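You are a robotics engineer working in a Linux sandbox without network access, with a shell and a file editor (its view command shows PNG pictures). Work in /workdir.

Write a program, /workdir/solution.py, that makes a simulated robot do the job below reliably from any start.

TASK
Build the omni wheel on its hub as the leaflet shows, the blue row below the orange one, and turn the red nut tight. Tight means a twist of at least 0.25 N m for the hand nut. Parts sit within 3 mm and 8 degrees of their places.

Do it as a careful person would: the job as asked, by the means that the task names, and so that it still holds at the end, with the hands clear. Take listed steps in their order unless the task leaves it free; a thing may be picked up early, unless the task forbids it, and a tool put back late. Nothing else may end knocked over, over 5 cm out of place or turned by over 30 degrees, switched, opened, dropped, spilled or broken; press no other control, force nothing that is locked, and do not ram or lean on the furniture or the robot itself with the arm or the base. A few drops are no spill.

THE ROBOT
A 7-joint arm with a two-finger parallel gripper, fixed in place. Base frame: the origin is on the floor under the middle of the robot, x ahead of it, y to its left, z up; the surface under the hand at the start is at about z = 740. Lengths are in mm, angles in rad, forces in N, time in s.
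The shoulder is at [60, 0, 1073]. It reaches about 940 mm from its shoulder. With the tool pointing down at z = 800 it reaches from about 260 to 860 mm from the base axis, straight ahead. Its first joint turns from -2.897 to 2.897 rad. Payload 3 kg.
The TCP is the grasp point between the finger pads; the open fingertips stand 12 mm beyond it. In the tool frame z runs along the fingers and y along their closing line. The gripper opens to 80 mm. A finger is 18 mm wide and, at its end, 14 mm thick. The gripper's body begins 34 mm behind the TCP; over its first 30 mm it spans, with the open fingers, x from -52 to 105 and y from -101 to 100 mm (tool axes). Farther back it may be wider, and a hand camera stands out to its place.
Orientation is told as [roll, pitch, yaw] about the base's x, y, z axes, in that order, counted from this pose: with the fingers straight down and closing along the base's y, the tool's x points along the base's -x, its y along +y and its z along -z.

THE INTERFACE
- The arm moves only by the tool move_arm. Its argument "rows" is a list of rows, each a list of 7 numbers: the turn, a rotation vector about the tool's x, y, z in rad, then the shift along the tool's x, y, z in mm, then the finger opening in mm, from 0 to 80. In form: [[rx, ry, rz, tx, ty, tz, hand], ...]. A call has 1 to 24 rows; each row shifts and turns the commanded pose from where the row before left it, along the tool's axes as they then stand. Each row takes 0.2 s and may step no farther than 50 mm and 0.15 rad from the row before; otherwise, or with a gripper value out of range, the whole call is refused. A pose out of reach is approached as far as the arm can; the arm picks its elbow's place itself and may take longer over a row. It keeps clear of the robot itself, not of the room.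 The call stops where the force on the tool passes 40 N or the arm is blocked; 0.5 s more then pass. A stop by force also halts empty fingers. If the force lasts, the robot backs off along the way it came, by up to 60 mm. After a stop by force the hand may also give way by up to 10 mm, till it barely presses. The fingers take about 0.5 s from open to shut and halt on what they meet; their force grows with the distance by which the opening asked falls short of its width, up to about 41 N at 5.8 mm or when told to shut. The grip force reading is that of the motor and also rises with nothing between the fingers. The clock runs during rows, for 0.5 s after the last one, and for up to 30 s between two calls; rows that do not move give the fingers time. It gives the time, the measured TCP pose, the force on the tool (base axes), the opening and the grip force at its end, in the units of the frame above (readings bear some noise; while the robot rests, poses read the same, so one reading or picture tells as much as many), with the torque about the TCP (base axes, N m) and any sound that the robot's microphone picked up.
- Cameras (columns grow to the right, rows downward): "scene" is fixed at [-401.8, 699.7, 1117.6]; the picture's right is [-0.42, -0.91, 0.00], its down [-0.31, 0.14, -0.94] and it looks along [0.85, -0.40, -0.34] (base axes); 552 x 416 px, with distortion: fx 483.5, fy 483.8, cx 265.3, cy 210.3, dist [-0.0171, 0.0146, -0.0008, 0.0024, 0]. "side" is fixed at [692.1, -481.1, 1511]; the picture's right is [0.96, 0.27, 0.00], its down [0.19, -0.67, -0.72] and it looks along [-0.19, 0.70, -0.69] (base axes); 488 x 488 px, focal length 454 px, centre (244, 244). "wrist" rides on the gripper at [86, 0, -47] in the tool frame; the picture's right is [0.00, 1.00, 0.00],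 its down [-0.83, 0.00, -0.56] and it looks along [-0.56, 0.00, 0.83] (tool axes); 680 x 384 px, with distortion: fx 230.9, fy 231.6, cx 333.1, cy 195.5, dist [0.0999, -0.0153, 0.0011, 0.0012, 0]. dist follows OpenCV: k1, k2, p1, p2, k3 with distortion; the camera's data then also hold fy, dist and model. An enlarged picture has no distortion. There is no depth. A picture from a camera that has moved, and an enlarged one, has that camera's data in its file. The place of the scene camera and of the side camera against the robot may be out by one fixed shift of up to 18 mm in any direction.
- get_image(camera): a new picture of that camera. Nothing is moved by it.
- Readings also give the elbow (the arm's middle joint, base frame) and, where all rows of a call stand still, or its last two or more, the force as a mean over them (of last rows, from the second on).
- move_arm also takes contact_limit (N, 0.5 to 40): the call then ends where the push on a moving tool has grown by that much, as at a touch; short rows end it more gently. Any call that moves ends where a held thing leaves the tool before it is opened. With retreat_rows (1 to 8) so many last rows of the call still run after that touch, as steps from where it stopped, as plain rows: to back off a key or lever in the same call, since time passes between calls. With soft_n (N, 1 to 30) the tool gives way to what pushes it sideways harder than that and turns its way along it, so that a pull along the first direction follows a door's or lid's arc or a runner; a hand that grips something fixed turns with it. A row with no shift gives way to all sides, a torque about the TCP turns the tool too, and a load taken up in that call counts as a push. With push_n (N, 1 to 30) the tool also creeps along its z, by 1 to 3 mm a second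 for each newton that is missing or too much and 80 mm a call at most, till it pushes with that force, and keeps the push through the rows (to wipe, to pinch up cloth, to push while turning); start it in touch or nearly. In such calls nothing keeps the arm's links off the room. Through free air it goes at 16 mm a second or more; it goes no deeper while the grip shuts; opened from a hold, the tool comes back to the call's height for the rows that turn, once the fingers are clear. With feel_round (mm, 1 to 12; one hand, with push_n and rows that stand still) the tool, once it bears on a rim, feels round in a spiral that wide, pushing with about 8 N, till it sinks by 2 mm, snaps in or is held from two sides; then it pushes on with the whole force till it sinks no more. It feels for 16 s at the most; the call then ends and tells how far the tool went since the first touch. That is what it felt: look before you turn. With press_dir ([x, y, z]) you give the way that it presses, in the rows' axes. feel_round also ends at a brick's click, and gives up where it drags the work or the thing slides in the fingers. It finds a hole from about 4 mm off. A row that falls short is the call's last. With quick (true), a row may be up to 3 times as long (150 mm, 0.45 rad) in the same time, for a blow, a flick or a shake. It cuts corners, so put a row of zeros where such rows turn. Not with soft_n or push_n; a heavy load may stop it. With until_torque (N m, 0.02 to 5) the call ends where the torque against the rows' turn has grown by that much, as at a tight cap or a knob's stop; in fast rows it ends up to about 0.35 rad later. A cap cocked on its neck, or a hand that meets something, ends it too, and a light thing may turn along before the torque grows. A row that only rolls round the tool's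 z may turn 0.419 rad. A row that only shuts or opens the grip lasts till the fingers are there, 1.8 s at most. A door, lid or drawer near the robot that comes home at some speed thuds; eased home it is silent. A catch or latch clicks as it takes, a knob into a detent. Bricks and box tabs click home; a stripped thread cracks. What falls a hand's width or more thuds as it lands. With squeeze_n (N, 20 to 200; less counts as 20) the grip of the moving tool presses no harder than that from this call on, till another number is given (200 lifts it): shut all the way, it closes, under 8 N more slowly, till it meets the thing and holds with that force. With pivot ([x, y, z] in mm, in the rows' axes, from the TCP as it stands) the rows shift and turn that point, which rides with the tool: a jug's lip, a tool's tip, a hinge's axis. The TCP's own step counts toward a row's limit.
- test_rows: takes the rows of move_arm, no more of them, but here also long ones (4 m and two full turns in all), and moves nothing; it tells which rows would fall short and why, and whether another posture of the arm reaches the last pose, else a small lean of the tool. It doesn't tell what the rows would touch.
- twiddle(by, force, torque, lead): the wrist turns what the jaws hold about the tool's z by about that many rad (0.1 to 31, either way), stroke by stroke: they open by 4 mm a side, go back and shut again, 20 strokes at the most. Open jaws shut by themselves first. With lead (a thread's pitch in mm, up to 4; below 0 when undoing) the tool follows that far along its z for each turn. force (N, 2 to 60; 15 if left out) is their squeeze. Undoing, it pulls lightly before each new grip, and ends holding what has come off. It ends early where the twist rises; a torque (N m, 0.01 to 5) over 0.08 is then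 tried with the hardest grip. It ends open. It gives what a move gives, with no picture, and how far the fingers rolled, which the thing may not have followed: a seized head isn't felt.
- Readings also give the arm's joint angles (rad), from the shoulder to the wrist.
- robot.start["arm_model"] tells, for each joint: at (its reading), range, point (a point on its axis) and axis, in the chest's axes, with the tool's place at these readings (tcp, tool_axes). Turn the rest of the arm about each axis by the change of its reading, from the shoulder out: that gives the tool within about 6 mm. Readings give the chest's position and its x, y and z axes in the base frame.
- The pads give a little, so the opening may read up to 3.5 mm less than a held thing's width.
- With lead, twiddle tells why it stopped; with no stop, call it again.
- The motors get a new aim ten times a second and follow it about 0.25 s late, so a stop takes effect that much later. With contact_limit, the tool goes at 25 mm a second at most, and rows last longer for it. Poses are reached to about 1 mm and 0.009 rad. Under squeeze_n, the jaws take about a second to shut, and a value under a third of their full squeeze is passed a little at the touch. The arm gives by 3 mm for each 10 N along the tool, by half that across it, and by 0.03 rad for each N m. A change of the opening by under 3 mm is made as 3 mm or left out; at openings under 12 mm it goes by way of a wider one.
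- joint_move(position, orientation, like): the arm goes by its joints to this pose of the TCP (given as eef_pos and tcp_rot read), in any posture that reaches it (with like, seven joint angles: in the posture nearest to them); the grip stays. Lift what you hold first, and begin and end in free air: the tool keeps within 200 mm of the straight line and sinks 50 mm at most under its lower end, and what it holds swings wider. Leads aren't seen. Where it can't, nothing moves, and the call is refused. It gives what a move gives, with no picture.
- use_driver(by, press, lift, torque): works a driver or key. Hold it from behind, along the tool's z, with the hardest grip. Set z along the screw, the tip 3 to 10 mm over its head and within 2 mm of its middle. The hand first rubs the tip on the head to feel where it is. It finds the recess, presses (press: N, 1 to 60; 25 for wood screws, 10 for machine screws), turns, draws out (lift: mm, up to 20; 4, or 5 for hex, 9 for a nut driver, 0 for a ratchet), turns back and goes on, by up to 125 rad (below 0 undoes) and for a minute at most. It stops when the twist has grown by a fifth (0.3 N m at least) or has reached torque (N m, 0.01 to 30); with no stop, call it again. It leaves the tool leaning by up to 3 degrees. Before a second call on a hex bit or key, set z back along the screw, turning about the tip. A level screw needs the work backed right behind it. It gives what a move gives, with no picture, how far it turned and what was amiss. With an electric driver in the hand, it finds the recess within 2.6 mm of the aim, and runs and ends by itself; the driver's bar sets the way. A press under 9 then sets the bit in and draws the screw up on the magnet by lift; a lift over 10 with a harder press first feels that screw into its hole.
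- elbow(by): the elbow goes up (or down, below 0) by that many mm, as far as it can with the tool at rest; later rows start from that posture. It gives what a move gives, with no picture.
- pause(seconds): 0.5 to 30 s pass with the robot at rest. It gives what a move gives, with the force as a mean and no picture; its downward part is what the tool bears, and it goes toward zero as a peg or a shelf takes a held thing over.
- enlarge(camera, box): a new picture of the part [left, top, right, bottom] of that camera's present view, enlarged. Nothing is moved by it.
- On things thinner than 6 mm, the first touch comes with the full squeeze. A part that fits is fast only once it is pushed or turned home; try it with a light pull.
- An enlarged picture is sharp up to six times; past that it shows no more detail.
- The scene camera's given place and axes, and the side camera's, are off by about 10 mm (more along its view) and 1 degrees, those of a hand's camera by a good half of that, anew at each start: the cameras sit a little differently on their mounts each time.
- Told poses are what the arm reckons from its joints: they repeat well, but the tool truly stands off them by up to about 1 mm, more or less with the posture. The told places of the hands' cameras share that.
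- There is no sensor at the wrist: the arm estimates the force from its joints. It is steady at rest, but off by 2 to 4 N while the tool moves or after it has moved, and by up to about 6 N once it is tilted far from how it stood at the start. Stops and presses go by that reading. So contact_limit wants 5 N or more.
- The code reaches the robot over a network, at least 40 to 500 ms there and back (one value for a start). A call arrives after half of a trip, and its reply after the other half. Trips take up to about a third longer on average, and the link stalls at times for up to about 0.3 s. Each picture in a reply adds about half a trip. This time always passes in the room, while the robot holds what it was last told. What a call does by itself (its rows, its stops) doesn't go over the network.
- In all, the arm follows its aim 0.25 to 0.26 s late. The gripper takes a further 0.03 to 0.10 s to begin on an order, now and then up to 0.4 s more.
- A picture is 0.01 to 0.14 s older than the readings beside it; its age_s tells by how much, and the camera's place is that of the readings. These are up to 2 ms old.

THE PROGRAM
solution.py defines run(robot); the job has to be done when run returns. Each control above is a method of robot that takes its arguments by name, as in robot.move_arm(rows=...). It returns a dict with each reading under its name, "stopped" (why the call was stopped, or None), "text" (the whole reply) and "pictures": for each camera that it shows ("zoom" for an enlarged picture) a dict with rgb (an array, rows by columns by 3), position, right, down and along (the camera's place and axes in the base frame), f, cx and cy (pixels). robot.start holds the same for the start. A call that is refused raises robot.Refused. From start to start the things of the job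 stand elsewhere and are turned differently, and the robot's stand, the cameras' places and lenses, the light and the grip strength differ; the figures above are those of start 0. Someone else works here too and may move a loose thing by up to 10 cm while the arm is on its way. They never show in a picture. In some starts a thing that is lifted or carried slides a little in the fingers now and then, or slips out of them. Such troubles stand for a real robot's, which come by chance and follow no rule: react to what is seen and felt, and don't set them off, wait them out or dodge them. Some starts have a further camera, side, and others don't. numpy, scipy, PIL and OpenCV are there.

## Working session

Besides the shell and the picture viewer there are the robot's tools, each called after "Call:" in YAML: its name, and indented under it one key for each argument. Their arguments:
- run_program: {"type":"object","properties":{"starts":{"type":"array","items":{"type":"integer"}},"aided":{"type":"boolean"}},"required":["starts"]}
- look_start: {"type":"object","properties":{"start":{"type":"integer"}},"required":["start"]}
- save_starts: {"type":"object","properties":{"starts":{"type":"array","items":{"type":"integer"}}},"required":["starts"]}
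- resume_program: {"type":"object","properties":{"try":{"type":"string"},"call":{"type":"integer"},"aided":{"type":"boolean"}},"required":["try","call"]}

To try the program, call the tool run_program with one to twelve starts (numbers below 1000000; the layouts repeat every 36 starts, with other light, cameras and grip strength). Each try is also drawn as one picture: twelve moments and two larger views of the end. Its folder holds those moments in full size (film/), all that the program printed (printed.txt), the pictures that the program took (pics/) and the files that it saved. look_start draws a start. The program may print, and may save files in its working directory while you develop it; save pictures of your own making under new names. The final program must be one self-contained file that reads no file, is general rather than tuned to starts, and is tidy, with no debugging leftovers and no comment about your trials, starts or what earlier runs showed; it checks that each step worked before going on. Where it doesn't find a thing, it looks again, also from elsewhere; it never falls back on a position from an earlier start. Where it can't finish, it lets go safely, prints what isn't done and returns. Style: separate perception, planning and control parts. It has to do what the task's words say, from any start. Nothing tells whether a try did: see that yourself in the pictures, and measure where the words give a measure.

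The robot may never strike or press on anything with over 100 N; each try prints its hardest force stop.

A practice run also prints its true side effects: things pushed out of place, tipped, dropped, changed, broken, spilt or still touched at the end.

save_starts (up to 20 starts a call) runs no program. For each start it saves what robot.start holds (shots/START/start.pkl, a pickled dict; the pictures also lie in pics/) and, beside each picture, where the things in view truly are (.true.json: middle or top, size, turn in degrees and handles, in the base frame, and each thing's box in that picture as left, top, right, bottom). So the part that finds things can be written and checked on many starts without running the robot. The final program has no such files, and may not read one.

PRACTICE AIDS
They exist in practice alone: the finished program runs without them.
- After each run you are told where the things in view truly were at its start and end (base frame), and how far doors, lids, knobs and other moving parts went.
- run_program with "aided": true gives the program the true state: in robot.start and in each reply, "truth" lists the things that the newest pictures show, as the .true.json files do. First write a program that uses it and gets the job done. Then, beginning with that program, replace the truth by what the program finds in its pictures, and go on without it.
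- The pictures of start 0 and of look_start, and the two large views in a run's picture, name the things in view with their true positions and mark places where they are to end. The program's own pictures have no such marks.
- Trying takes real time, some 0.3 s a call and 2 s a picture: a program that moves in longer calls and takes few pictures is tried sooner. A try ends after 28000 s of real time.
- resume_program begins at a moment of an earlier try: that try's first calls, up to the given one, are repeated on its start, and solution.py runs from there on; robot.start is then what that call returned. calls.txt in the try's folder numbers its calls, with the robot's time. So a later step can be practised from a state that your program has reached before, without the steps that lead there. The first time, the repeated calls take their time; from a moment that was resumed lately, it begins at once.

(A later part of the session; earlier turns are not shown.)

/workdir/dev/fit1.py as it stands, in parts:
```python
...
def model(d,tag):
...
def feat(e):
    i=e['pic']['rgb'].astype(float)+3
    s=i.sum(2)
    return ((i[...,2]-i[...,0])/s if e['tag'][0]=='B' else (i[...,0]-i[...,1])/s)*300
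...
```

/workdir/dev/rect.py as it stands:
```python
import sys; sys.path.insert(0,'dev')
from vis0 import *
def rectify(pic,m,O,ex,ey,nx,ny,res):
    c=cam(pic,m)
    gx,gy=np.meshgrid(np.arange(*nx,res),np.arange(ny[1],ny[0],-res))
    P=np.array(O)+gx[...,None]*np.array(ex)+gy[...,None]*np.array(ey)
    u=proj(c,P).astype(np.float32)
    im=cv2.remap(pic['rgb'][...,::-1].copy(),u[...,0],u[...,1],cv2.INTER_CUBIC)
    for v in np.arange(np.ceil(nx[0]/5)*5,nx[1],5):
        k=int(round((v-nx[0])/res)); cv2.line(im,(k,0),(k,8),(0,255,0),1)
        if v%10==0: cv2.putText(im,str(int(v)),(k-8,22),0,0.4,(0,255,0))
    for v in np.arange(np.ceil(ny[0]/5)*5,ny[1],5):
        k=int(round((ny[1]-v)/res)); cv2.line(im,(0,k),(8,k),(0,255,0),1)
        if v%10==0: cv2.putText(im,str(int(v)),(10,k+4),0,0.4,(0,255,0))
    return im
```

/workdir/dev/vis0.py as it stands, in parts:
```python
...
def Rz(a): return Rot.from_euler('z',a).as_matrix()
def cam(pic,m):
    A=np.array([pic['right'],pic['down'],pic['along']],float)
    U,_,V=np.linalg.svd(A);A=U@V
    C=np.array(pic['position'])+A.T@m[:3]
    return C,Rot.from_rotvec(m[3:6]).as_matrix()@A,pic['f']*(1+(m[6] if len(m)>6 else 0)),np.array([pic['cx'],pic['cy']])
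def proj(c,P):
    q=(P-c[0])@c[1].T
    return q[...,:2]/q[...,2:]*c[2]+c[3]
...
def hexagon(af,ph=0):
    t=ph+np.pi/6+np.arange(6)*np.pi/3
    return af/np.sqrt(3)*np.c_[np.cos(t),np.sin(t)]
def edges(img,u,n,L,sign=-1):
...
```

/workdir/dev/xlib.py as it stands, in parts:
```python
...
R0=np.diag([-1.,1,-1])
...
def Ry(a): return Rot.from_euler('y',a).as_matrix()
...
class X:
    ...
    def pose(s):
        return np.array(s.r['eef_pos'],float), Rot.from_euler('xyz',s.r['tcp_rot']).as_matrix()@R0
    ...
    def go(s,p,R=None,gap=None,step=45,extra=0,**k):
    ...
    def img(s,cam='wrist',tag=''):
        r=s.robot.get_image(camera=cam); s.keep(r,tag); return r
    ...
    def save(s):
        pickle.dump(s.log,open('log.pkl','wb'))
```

Call:
run_program:
  starts: [0]

```text
start 0: the program ran to its end; ended at 64 s after 43 calls; force stops 0; side effects: none; picture: runs/005_start0/film.png
truly, at the start (base frame, mm): slotted carrier middle [269.0, 333.0, 747.0], turned 56.0 degrees; wheel roller middle [589.0, 236.0, 751.0], turned 103.0 degrees; wheel roller middle [366.0, 241.0, 751.0], turned -105.0 degrees; wheel roller middle [602.0, 150.0, 755.0], turned -132.0 degrees; wheel roller middle [614.0, 421.0, 751.0], turned -173.0 degrees; wheel roller middle [899.0, 87.0, 751.0], turned -8.0 degrees; wheel roller middle [438.0, 225.0, 751.0], turned -134.0 degrees; plain cover middle [181.0, 559.0, 744.0], turned -69.0 degrees; slotted carrier middle [398.0, 482.0, 747.0], turned -46.0 degrees; wheel roller middle [372.0, 173.0, 751.0], turned -138.0 degrees; wheel roller middle [515.0, 26.0, 751.0], turned -65.0 degrees; wheel roller middle [632.0, -81.0, 751.0], turned 163.0 degrees; wheel roller middle [490.0, 83.0, 751.0], turned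 33.0 degrees; wheel roller middle [808.0, 233.0, 751.0], turned 147.0 degrees; wheel roller middle [854.0, 13.0, 751.0], turned -89.0 degrees; plain cover middle [384.0, 723.0, 744.0], turned 144.0 degrees
truly, at the end (base frame, mm): slotted carrier middle [269.0, 333.0, 747.0], turned 56.0 degrees; wheel roller middle [589.0, 236.0, 751.0], turned 103.0 degrees; wheel roller middle [366.0, 241.0, 751.0], turned -105.0 degrees; wheel roller middle [602.0, 150.0, 755.0], turned -132.0 degrees; wheel roller middle [614.0, 421.0, 751.0], turned -173.0 degrees; wheel roller middle [899.0, 87.0, 751.0], turned -8.0 degrees; wheel roller middle [438.0, 225.0, 751.0], turned -134.0 degrees; plain cover middle [181.0, 559.0, 744.0], turned -69.0 degrees; slotted carrier middle [398.0, 482.0, 747.0], turned -46.0 degrees; wheel roller middle [372.0, 173.0, 751.0], turned -138.0 degrees; wheel roller middle [515.0, 26.0, 751.0], turned -65.0 degrees; wheel roller middle [632.0, -81.0, 751.0], turned 163.0 degrees; wheel roller middle [490.0, 83.0, 751.0], turned 33.0 degrees; wheel roller middle [808.0, 233.0, 751.0], turned 147.0 degrees; wheel roller middle [854.0, 13.0, 751.0], turned -89.0 degrees; plain cover middle [384.0, 723.0, 744.0], turned 144.0 degrees
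go [539.8 352.2 927.8] err [ 0.47 -0.79  0.07] [-0.0011  0.0017 -0.001 ] None F [0.0, -0.3, 0.9] gap 80.0 0.1 t 4.5
go [471.8 305.7 929.9] err [-0.33  0.73 -0.04] [ 0.0036  0.     -0.003 ] None F [-0.9, 0.1, 0.9] gap 80.0 0.0 t 7.2
go [465.2 327.  929.9] err [-0.23 -0.3   0.26] [ 0.002 -0.002  0.005] None F [-1.0, -0.4, -0.1] gap 80.0 0.1 t 10.1
go [474.1 351.3 929.9] err [-0.21  0.07 -0.74] [-0.0051  0.0017 -0.002 ] None F [0.2, 0.0, 0.4] gap 80.0 0.0 t 13.1
go [504.1 289.2 929.9] err [ 0.4  -0.14 -0.34] [0.    0.    0.002] None F [0.4, -0.4, 0.9] gap 80.0 0.0 t 18.3
go [392.9 251.6 913.6] err [0.14 0.55 0.15] [ 0.0027  0.0007 -0.0016] None F [-0.6, 0.5, 1.1] gap 80.0 0.1 t 21.7
go [369.5 327.  913.6] err [-0.25 -0.1  -0.55] [-0.0035 -0.001   0.0001] None F [-0.9, 0.7, 0.5] gap 80.0 0.1 t 24.8
go [454.6 202.6 913.6] err [ 0.86  0.38 -0.35] [-0.0016 -0.0013  0.001 ] None F [-0.8, 0.2, 0.3] gap 80.0 0.0 t 28.4
go [ 400.  250. 1000.] err [-1.  -0.3  0.7] [ 0.     0.    -0.003] None F [-1.1, -1.7, 0.3] gap 80.0 0.1 t 31.9
go [469.  257.1 853.8] err [ 0.1   0.69 -0.23] [ 0.0022 -0.0021  0.0031] None F [0.0, 0.0, 2.4] gap 80.0 0.1 t 34.8
go [427.4 214.  852.9] err [0.41 0.48 0.04] [ 0.      0.     -0.0039] None F [-0.1, 0.7, 0.0] gap 80.0 0.2 t 37.6
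go [427.  235.6 852.9] err [-0.82 -0.71 -0.16] [ 0.0007 -0.0021 -0.0001] None F [0.9, 0.1, -0.4] gap 80.0 0.0 t 41.8
go [724.6 100.  923.8] err [ 1.    0.7  -0.94] [0.0041 0.004  0.0022] None F [-0.2, 1.0, 0.1] gap 80.0 0.2 t 45.9
go [619.7 100.  919. ] err [ 0.48  0.6  -0.02] [-0.004 -0.002 -0.002] None F [-0.5, -0.5, 0.3] gap 80.0 0.1 t 49.1
go [738.8 -40.  891.1] err [ 1.11  0.4  -0.38] [0.0029 0.002  0.0061] None F [-1.0, 1.6, -0.1] gap 80.0 0.1 t 52.5
go [708.7 -12.9 885.9] err [-0.48  0.1  -0.24] [-0.005  -0.0021  0.001 ] None F [-0.9, -0.2, 0.5] gap 80.0 0.0 t 55.8
go [ 450.  100. 1000.] err [ 0.1  0.2 -0.5] [ 0.0002 -0.0045 -0.001 ] None F [0.8, 0.5, 0.1] gap 80.0 0.1 t 59.2
grip 20 [450.6, 99.9, 999.8] 20.6 0.1 [1.1, 0.1, 0.4] None
```

View /workdir/dev/m.png

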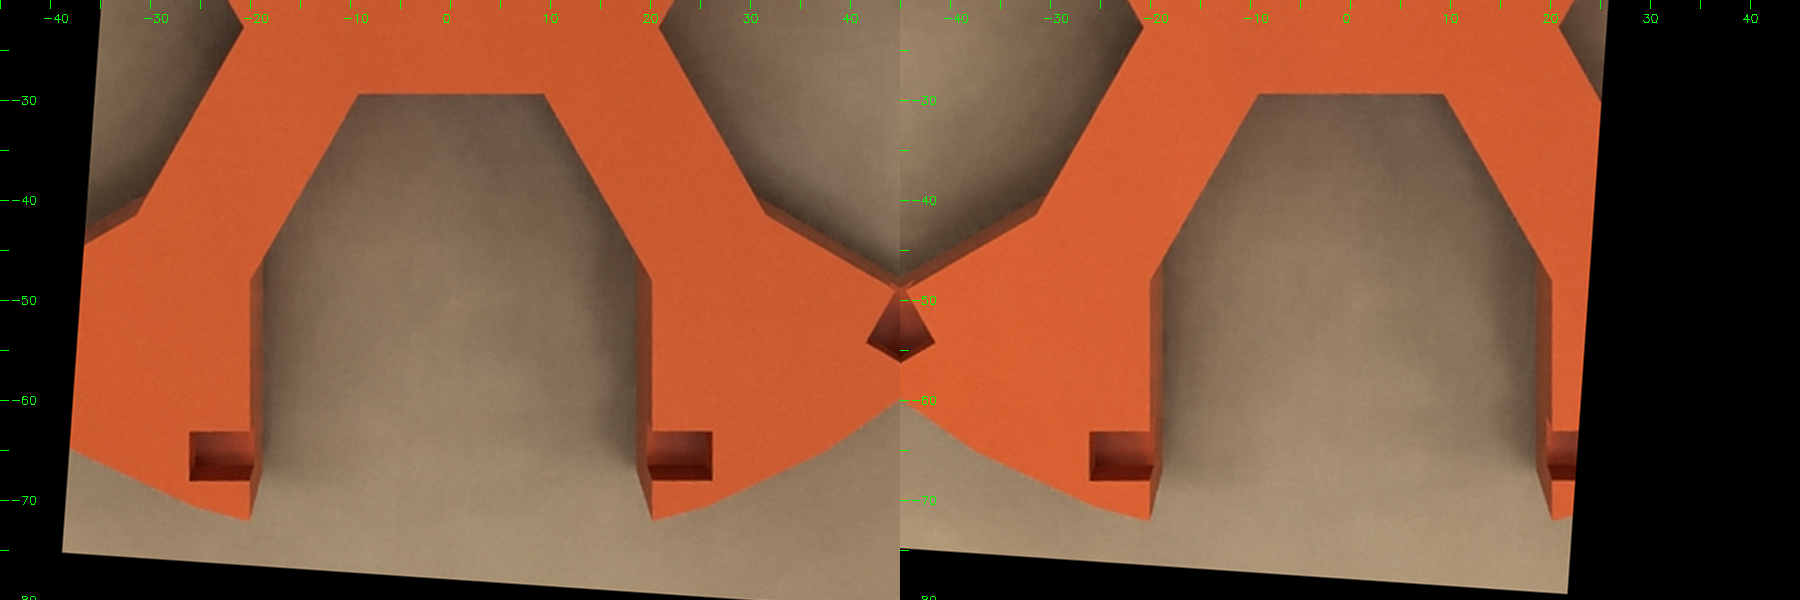

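```bash
cd /workdir; python3 - <<'E'
import sys; sys.path.insert(0,'dev')
from rect import *
L=pickle.load(open('runs/005_start0/log.pkl','rb'))
print([(i,e['tag']) for i,e in enumerate(L)])
def M(ids,cols,out,sc=1):
    ims=[cv2.resize(L[i]['pic']['rgb'][...,::-1],None,fx=sc,fy=sc) for i in ids]
    h=max(i.shape[0] for i in ims);w=max(i.shape[1] for i in ims)
    A=np.zeros((h*((len(ims)+cols-1)//cols),w*cols,3),np.uint8)
    for k,i in enumerate(ims): A[k//cols*h:k//cols*h+i.shape[0],k%cols*w:k%cols*w+i.shape[1]]=i
    cv2.imwrite(out,A)
M([0,1,2,20,21,23],3,'dev/m.png',0.9)
M([12,13,14,15,16,18,19,22,9],3,'dev/m2.png',0.85)
E
```

```text
[(0, 'grip'), (1, 'grip'), (2, 'grip'), (3, 'grip'), (4, 'H'), (5, 'H'), (6, 'H'), (7, 'H'), (8, 'H'), (9, 'H'), (10, 'H'), (11, 'H'), (12, 'R'), (13, 'R'), (14, 'R'), (15, 'K'), (16, 'K'), (17, 'full'), (18, 'N'), (19, 'N'), (20, 'grip'), (21, 'grip'), (22, 'full'), (23, 'grip'), (24, 'grip')]
```

View /workdir/dev/m.png

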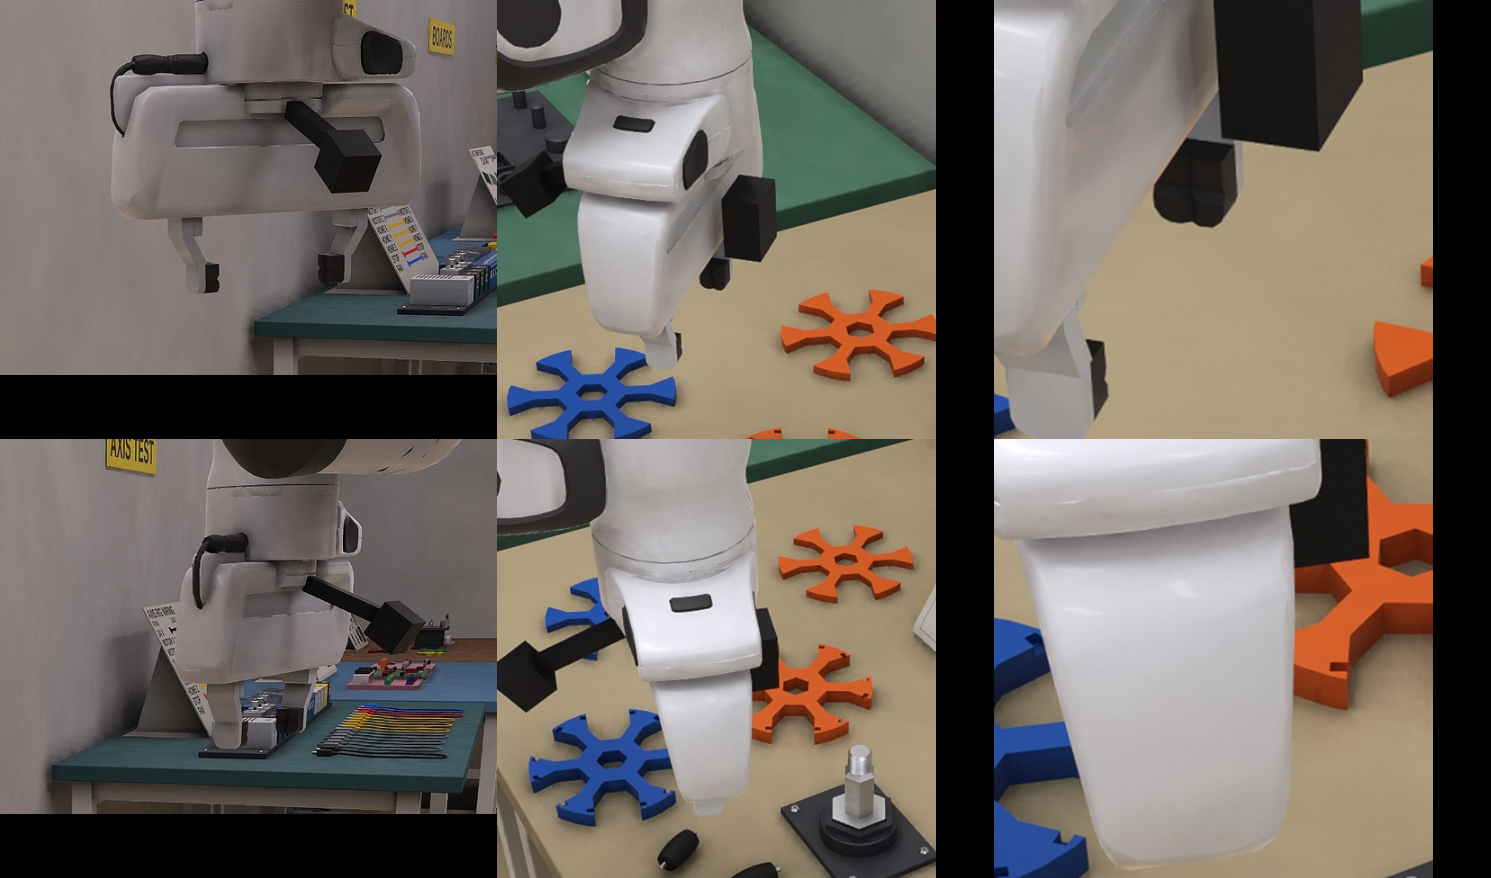

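View /workdir/dev/m2.png

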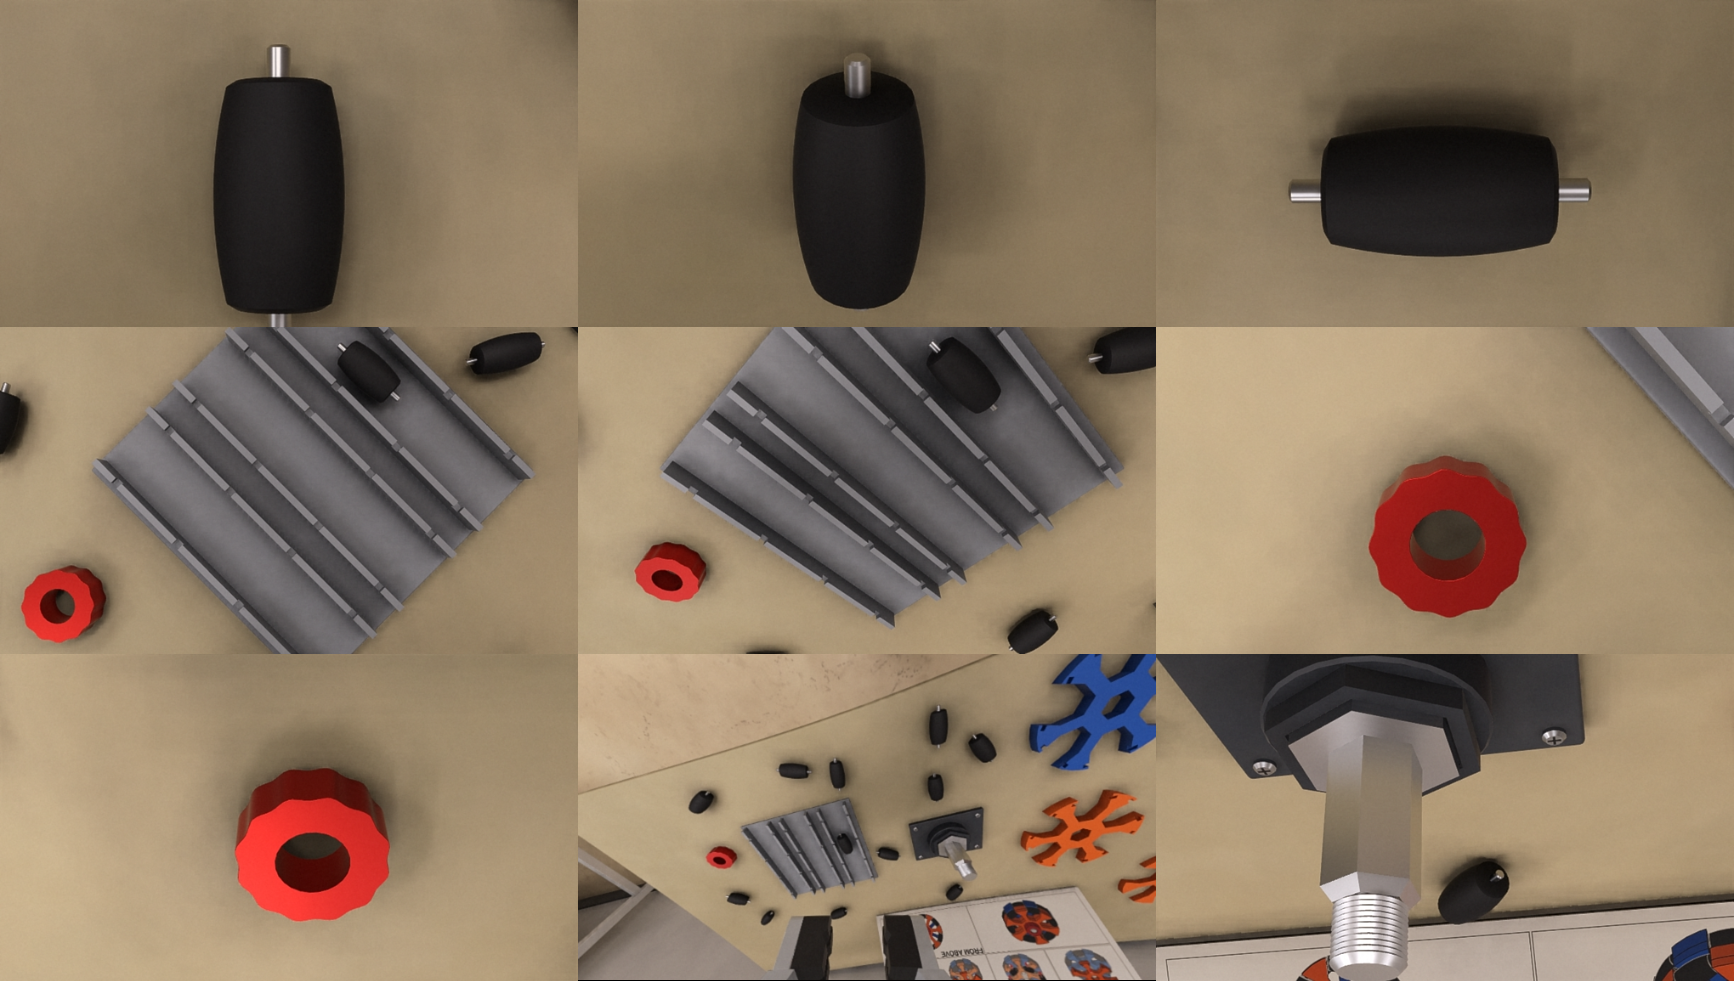

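```bash
cd /workdir; python3 - <<'E'
import sys; sys.path.insert(0,'dev')
from rect import *
L=pickle.load(open('runs/005_start0/log.pkl','rb'))
m=np.load('dev/x004.npy')[:7]
H=np.array([503,327,740.])
a=rectify(L[4]['pic'],m,H+[0,0,28],[1,0,0],[0,1,0],(-45,45),(-45,45),0.15)
b=rectify(L[8]['pic'],m,H+[0,0,28],[1,0,0],[0,1,0],(-45,45),(-45,45),0.15)
c=rectify(L[7]['pic'],m,H+[0,0,28],[1,0,0],[0,1,0],(-45,45),(-45,45),0.15)
r=[]
for i,y in((9,0.6),(10,0),(11,1.2)):
    r.append(rectify(L[i]['pic'],m,H,Rz(y)[:,1],[0,0,1],(-45,45),(15,105),0.15))
cv2.imwrite('dev/m.png',np.vstack([np.hstack([a,b,c]),np.hstack(r)]))
E
```

```text
(no output)
```

View /workdir/dev/m.png

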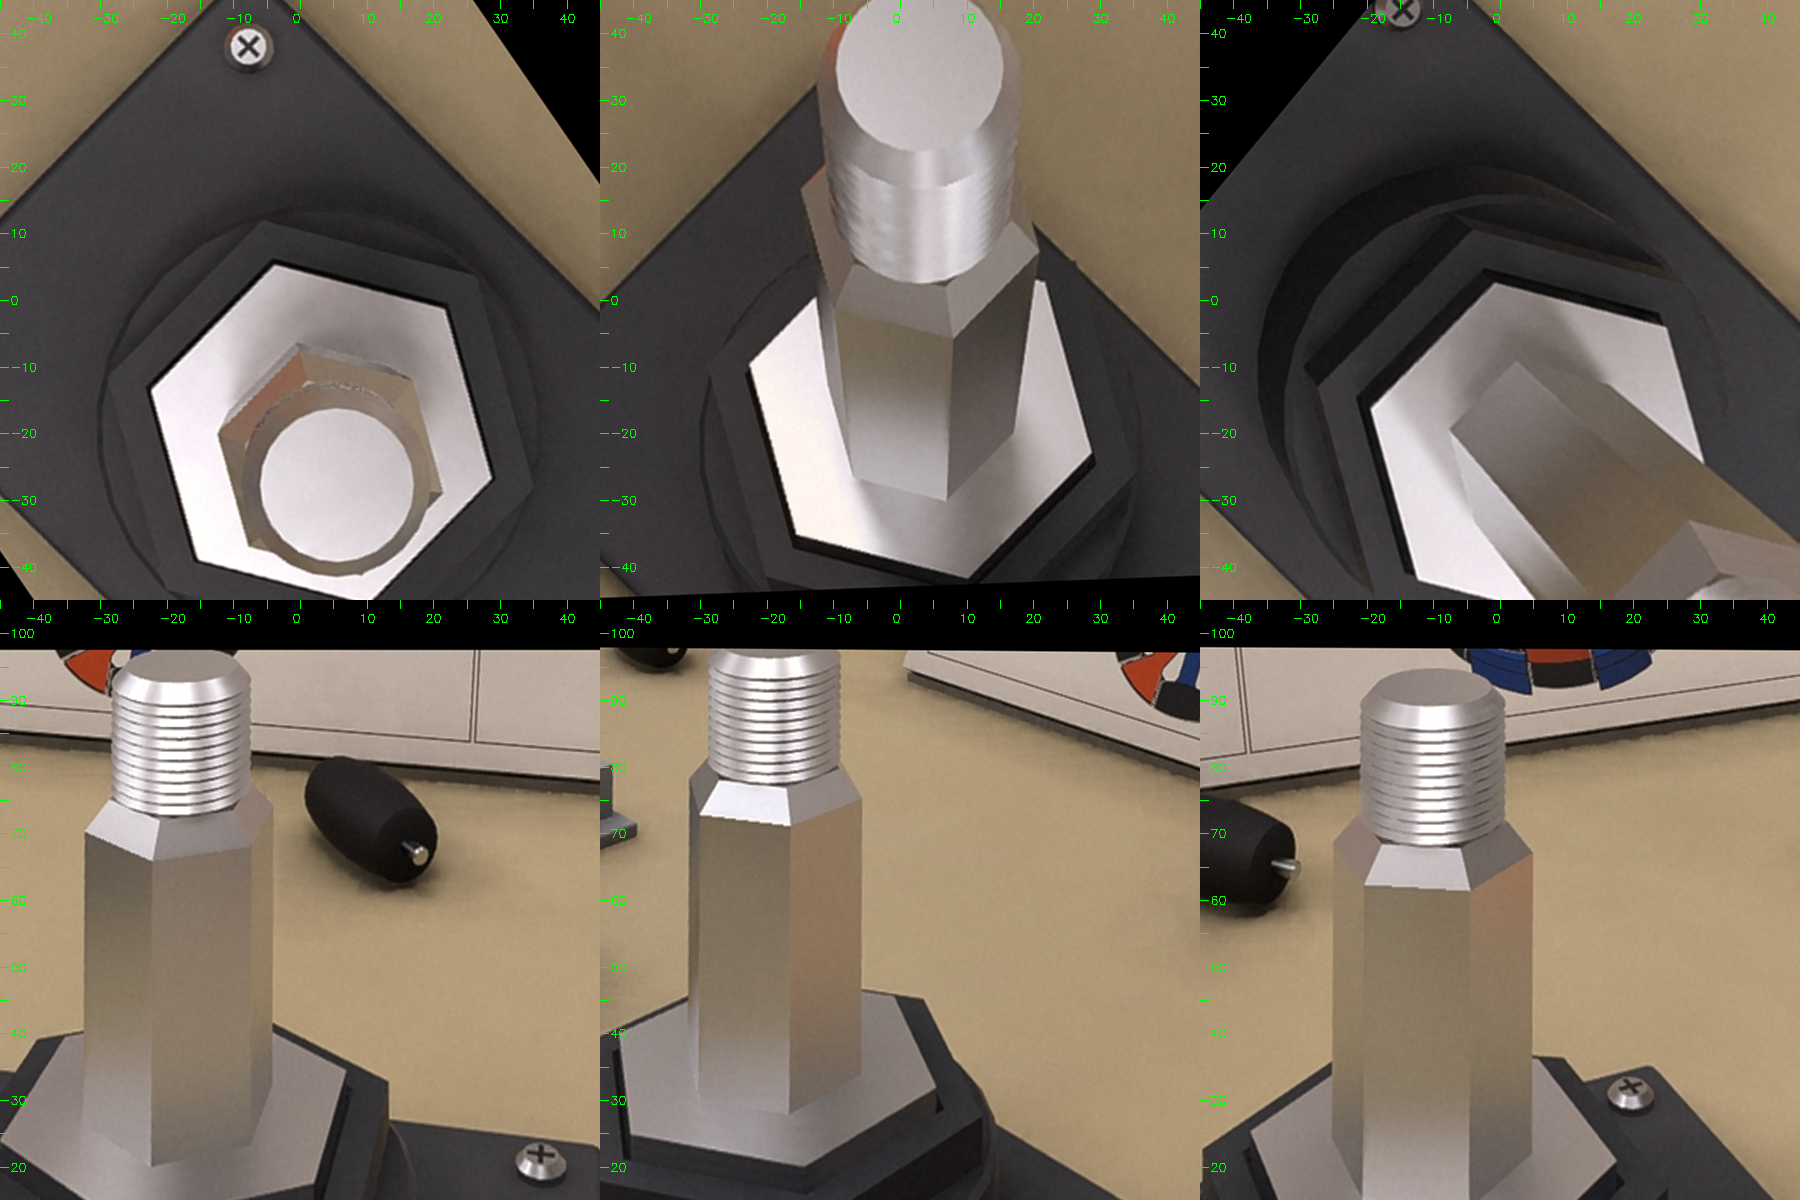

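```bash
cd /workdir; cat > dev/fit2.py <<'E'
import sys; sys.path.insert(0,'dev')
from rect import *
L=pickle.load(open('runs/005_start0/log.pkl','rb'))
m=np.load('dev/x004.npy')[:7]
def fit(model,x,ims,feat,ranges,sign=-1,thr=6):
    for R in ranges:
        obs=[]
        for e in ims:
            c=cam(e['pic'],m);P,T,N=model(x,c);u=proj(c,P)
            tg=proj(c,P+.1*T)-u;n=np.c_[tg[:,1],-tg[:,0]];n/=np.linalg.norm(n,axis=1)[:,None]
            n*=np.sign(((proj(c,P+.1*N)-u)*n).sum(1))[:,None]
            ue,st=edges(feat(e['pic']['rgb'].astype(float)),u,n,R,sign);k=st>thr
            obs.append((c,k,ue[k],n[k]))
        f=lambda x,sp=False:(list if sp else np.concatenate)([((proj(c,model(x,c)[0][k])-ue)*n).sum(1) for c,k,ue,n in obs])
        s=least_squares(f,x,loss='cauchy',f_scale=max(0.7,R/4),x_scale='jac');x=s.x
    print(np.round(x,3),[(len(r),round(np.median(abs(r)),2)) for r in f(x,True) if len(r)])
    return x
def ring(r,z,ts=(.15,.3,.45,.6,.75,.85)):
    nx=np.roll(r,-1,0);d=nx-r;d/=np.linalg.norm(d,axis=1)[:,None]
    P=np.vstack([np.c_[r+(nx-r)*t,np.full(len(r),z)] for t in ts]);T=np.tile(np.c_[d,np.zeros(len(r))],(len(ts),1))
    return P,T,np.c_[T[:,1],-T[:,0],T[:,2]]
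def circ(r,n=24): t=np.arange(n)*2*np.pi/n; return r*np.c_[np.cos(t),np.sin(t)]
H=[e for e in L if e['tag']=='H']
gray=lambda i:i.mean(2)
xf=fit(lambda x,c:ring(hexagon(x[4],x[2])+x[:2],x[3]),np.array([506.5,307,np.radians(16),771,45]),H,gray,[14,10,6,4,3])
xt=fit(lambda x,c:ring(circ(x[3])+x[:2],x[2],(.5,)),np.array([506.5,307,829,8.]),H[:5],lambda i:i[...,2],[14,10,6,4,3],thr=3)
def shaft(x,c):
    h=hexagon(x[3],x[2])+x[:2];v=x[:2]-c[0][:2];a=np.arctan2(np.cross(v,h-c[0][:2]),(h-c[0][:2])@v)
    P=[];N=[]
    for k in (a.argmin(),a.argmax()):
        for z in np.linspace(780,806,10): P.append([*h[k],z]);N.append([*(h[k]-x[:2]),0])
    return np.array(P),np.tile([0,0,1.],(len(P),1)),np.array(N)
fit(shaft,np.r_[xf[:3],24],H[1:],lambda i:i[...,2],[6,4,3],sign=0,thr=3)
def prof(s,x): return x[4]-x[5]*(s/19)**2
def roller(x,c):
    ax=np.array([np.cos(x[3]),np.sin(x[3]),0]);s=np.linspace(-17,17,15);P=[];T=[];N=[]
    def sil(s,r,dr):
        o=x[:3]+s*ax;v=c[0]-o;va=v@ax;vp=v-va*ax;d=np.linalg.norm(vp);e1=vp/d;e2=np.cross(ax,e1)
        cs=(r+dr*va)/d
        return [(o+r*(cs*e1+sg*np.sqrt(1-cs*cs)*e2),sg*e2) for sg in(1,-1)]
    for si in s:
        for p,n in sil(si,prof(si,x),-2*x[5]*si/361): P.append(p);T.append(ax);N.append(n)
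    e1=np.array([0,0,1.]);e2=np.cross(ax,e1)
    for sg in(1,-1):
        o=x[:3]+sg*x[6]*ax;v=c[0]-o;vp=v-(v@ax)*ax;e1=vp/np.linalg.norm(vp);e2=np.cross(ax,e1)
        if sg*(v@ax)>0:e1=-e1
        for t in(-1,-.8,-.6,.6,.8,1):
            P.append(o+prof(x[6],x)*(np.cos(t)*e1+np.sin(t)*e2));T.append(-np.sin(t)*e1+np.cos(t)*e2);N.append(sg*ax)
    return np.array(P),np.array(T),np.array(N)
Rr=[e for e in L if e['tag']=='R']
xr=fit(roller,np.array([438,225,751,np.radians(46),10.5,2,19]),Rr,lambda i:-i[...,0],[14,10,6,4,3],thr=3)
Nn=[e for e in L if e['tag']=='N']
a=rectify(Rr[0]['pic'],m,xr[:3],Rz(xr[3])[:,0],Rz(xr[3])[:,1],(-30,30),(-30,30),0.1)
b=rectify(Rr[2]['pic'],m,xr[:3],Rz(xr[3])[:,0],Rz(xr[3])[:,1],(-30,30),(-30,30),0.1)
c=rectify(H[5]['pic'],m,[*xf[:2],740],Rz(.6)[:,1],[0,0,1],(-30,30),(40,100),0.1)
d=[rectify(e['pic'],m,[745,-35,758],[1,0,0],[0,1,0],(-30,30),(-30,30),0.1) for e in Nn+[L[15]]]
cv2.imwrite('dev/m.png',np.vstack([np.hstack([a,b,c]),np.hstack(d)]))
E
python3 dev/fit2.py 2>&1 | grep -v -i warn
```

```text
  h=hexagon(x[3],x[2])+x[:2];v=x[:2]-c[0][:2];a=np.arctan2(np.cross(v,h-c[0][:2]),(h-c[0][:2])@v)
[5.05963e+02 3.07528e+02 2.69000e-01 7.74440e+02 4.44860e+01] [(36, np.float64(0.21)), (30, np.float64(0.17)), (29, np.float64(0.66)), (29, np.float64(0.41)), (28, np.float64(0.2)), (28, np.float64(1.08)), (28, np.float64(0.21)), (28, np.float64(0.82))]
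[506.353 306.125 827.735   8.57 ] [(24, np.float64(0.07)), (7, np.float64(1.3)), (5, np.float64(1.35)), (6, np.float64(2.15)), (7, np.float64(1.52))]
[5.05783e+02 3.07747e+02 2.64000e-01 2.41940e+01] [(20, np.float64(1.35)), (20, np.float64(0.24)), (20, np.float64(0.13)), (18, np.float64(1.0)), (19, np.float64(0.93)), (20, np.float64(0.17)), (20, np.float64(0.5))]
[438.239 225.14  751.04    0.813  10.979   2.393  18.843] [(42, np.float64(0.66)), (41, np.float64(1.3)), (42, np.float64(0.21))]
```

View /workdir/dev/m.png

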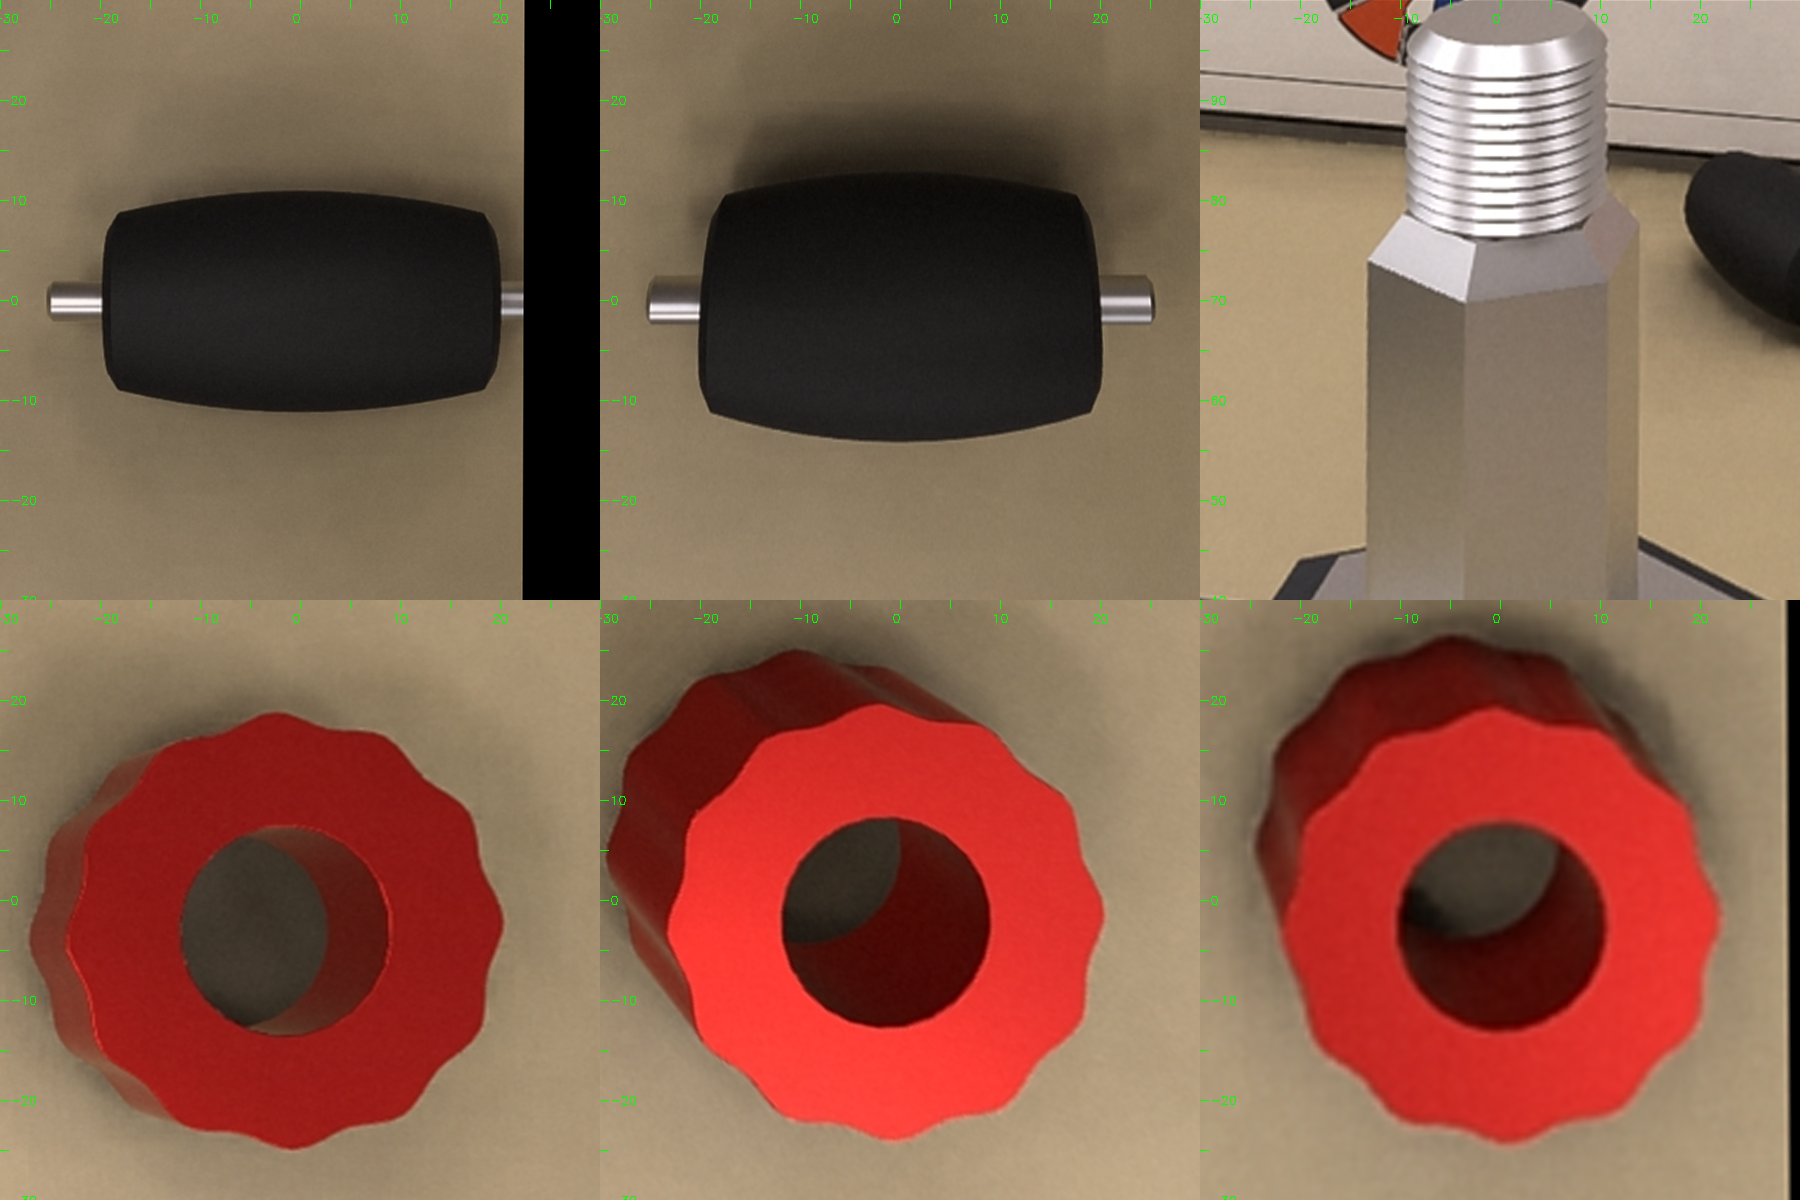

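```bash
cd /workdir; cat > dev/ortho.py <<'E'
import sys; sys.path.insert(0,'dev')
from vis0 import *
def projd(pic,P,m=np.zeros(7)):
    c=cam(pic,m);q=(P-c[0])@c[1].T;z=q[...,2:];x=q[...,:2]/np.maximum(z,1e-3)
    r2=np.minimum((x*x).sum(-1,keepdims=True),4)
    if 'dist' in pic:
        k1,k2,p1,p2,k3=pic['dist'];a,b=x[...,:1],x[...,1:]
        x=x*(1+k1*r2+k2*r2*r2)+np.concatenate([2*p1*a*b+p2*(r2+2*a*a),p1*(r2+2*b*b)+2*p2*a*b],-1)
    return x*[pic['f'],pic.get('fy',pic['f'])]+c[3]
def ortho(pic,m=np.zeros(7),res=4,xr=(-200,1200),yr=(-700,1100),z=740):
    gx,gy=np.meshgrid(np.arange(*xr,res),np.arange(yr[1],yr[0],-res))
    u=projd(pic,np.dstack([gx,gy,np.full(gx.shape,z)]),m).astype(np.float32)
    return cv2.remap(pic['rgb'][...,::-1].copy(),u[...,0],u[...,1],cv2.INTER_LINEAR)
E
python3 - <<'E'
import sys; sys.path.insert(0,'dev')
from ortho import *
import json
ims=[];az=[]
for s in range(36):
    d=pickle.load(open(f'shots/{s}/start.pkl','rb'))
    T=json.load(open(f'shots/{s}/pics/000_wrist.true.json'))['things']
    a=np.degrees([np.arctan2(t['centre'][1],t['centre'][0]-60) for t in T]);az.append((int(a.min()),int(a.max())))
    if s in (0,2,3,6,7,11,16,27,30,18):
        im=ortho(d['pictures']['side'],res=5)
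        cv2.circle(im,(52,220),4,(0,0,255),-1);cv2.circle(im,(52,220),160,(0,0,255),1)
        cv2.putText(im,str(s),(5,20),0,.7,(0,255,0),2);ims.append(im)
    if s<12: print(s,d['pictures']['scene']['position'],d['pictures']['side']['position'],d['joint angles'])
print(az)
cv2.imwrite('dev/m.png',np.vstack([np.hstack(ims[:5]),np.hstack(ims[5:])]))
E
```

```text
0 [-401.8  699.7 1117.6] [ 692.1 -481.1 1511. ] [0.712, -0.271, 0.007, 2.494, 0.002, 0.918, 0.717]
1 [ 608.7 -608.8 1285. ] [ 469.2 -506.4 2021.5] [1.189, -0.538, 0.0, 2.651, 0.0, 1.028, 1.189]
2 [ 727.2 -460.  1324.4] [ 358.  -688.  1759.4] [1.14, -0.211, 0.389, 2.321, 0.096, 1.018, 1.471]
3 [ 863.8 -556.  1084.9] [-360.5  423.8 1434.7] [0.731, -0.202, 0.014, 2.288, 0.003, 1.056, 0.744]
4 [-881.   730.3 1491.6] [-1094.4   423.3  2014.4] [0.023, -0.405, 0.007, 2.503, 0.003, 1.044, 0.028]
5 [ 514.5 -741.6 1142.3] [ 675.6 -742.1 1824.6] [0.74, -0.349, 0.009, 2.367, 0.003, 1.124, 0.749]
6 [ 976.1 -483.5 1181.9] [-398.1  524.8 1463.7] [1.079, -0.089, 0.028, 2.026, 0.003, 1.203, 1.107]
7 [ 161.   914.3 1151.5] [ 225.   570.6 1706.8] [0.162, -0.52, -0.846, 2.454, -0.433, 1.091, -0.405]
8 [ 724.8 -499.2 1203.3] [  616.4 -1127.5  1766. ] [1.161, -0.339, 0.344, 2.421, 0.129, 1.044, 1.421]
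9 [ 803.5 -621.8 1101.9] [-409.3  465.  1449.1] [0.026, -0.374, 0.005, 2.44, 0.002, 1.073, 0.03]
10 [-562.8 1007.3 1347.8] [ -73.7  532.5 1707.7] [0.017, -0.293, 0.021, 2.358, 0.007, 1.077, 0.033]
11 [-321.3  921.  1203.3] [  39.   497.1 1573.2] [-0.478, -0.597, -0.023, 2.646, -0.014, 1.091, -0.49]
[(-8, 77), (2, 89), (6, 92), (0, 78), (0, 92), (-13, 94), (-1, 80), (-41, 41), (1, 84), (-7, 85), (-5, 77), (-46, 39), (3, 81), (1, 89), (4, 96), (-4, 83), (-57, 55), (0, 90), (-7, 87), (-7, 89), (-1, 98), (6, 87), (1, 95), (-1, 97), (1, 100), (-42, 39), (-8, 91), (-3, 84), (-1, 99), (-4, 75), (-57, 53), (-3, 94), (-5, 79), (4, 91), (-3, 87), (-5, 93)]
```

View /workdir/dev/m.png

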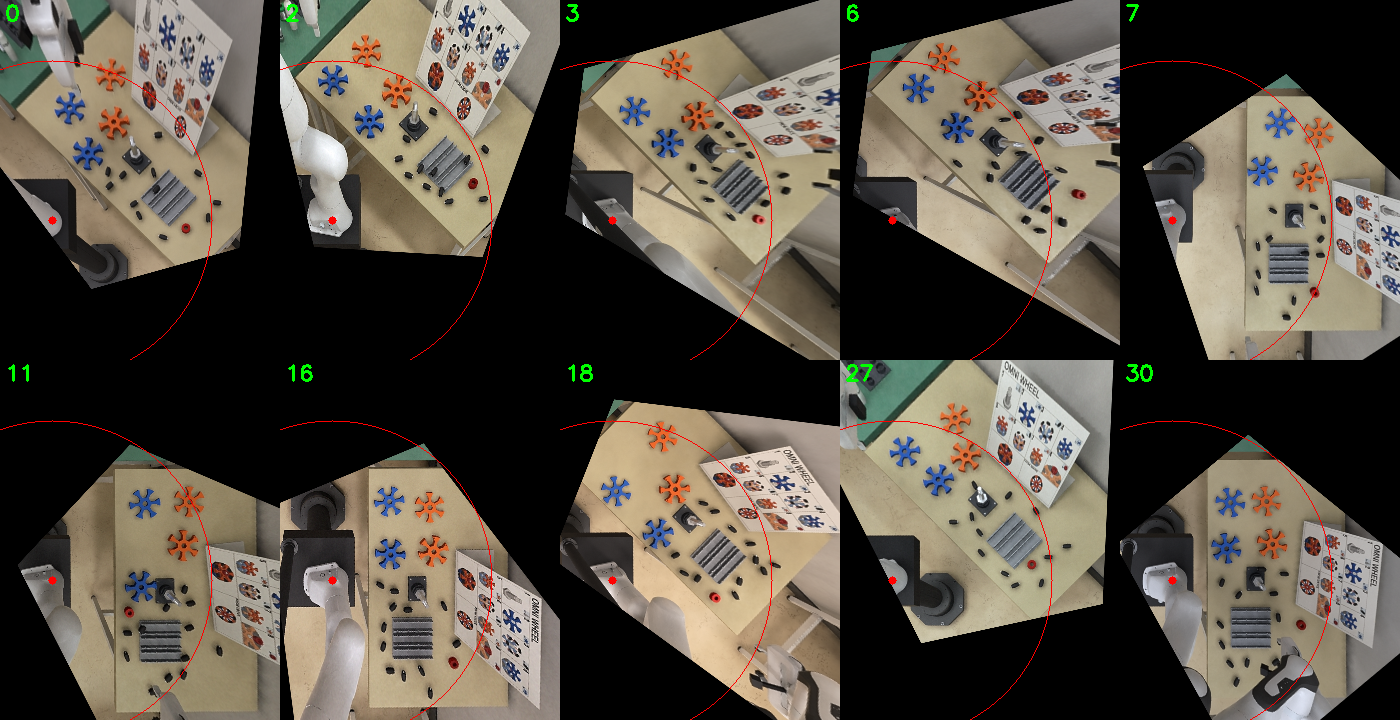

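```bash
cd /workdir; cat > dev/e3.py <<'E'
def run(robot):
    x=X(robot)
    p,R=x.pose()
    az0=np.arctan2(p[1],p[0]-60)
    azs=np.radians([-40,0,40,80])
    if az0>0.35: azs=azs[::-1]
    import io,contextlib
    with contextlib.redirect_stdout(io.StringIO()):
      for a in azs:
        for b in np.linspace(az0,a,int(abs(a-az0)/0.8)+2)[1:]:
            x.go([60+430*np.cos(b),430*np.sin(b),1150],Rz(b)@Ry(0.25)@R0)
        az0=a
        x.img('wrist','S')
    x.save()
E
cat dev/xlib.py dev/e3.py > solution.py
```

```text
(no output)
```

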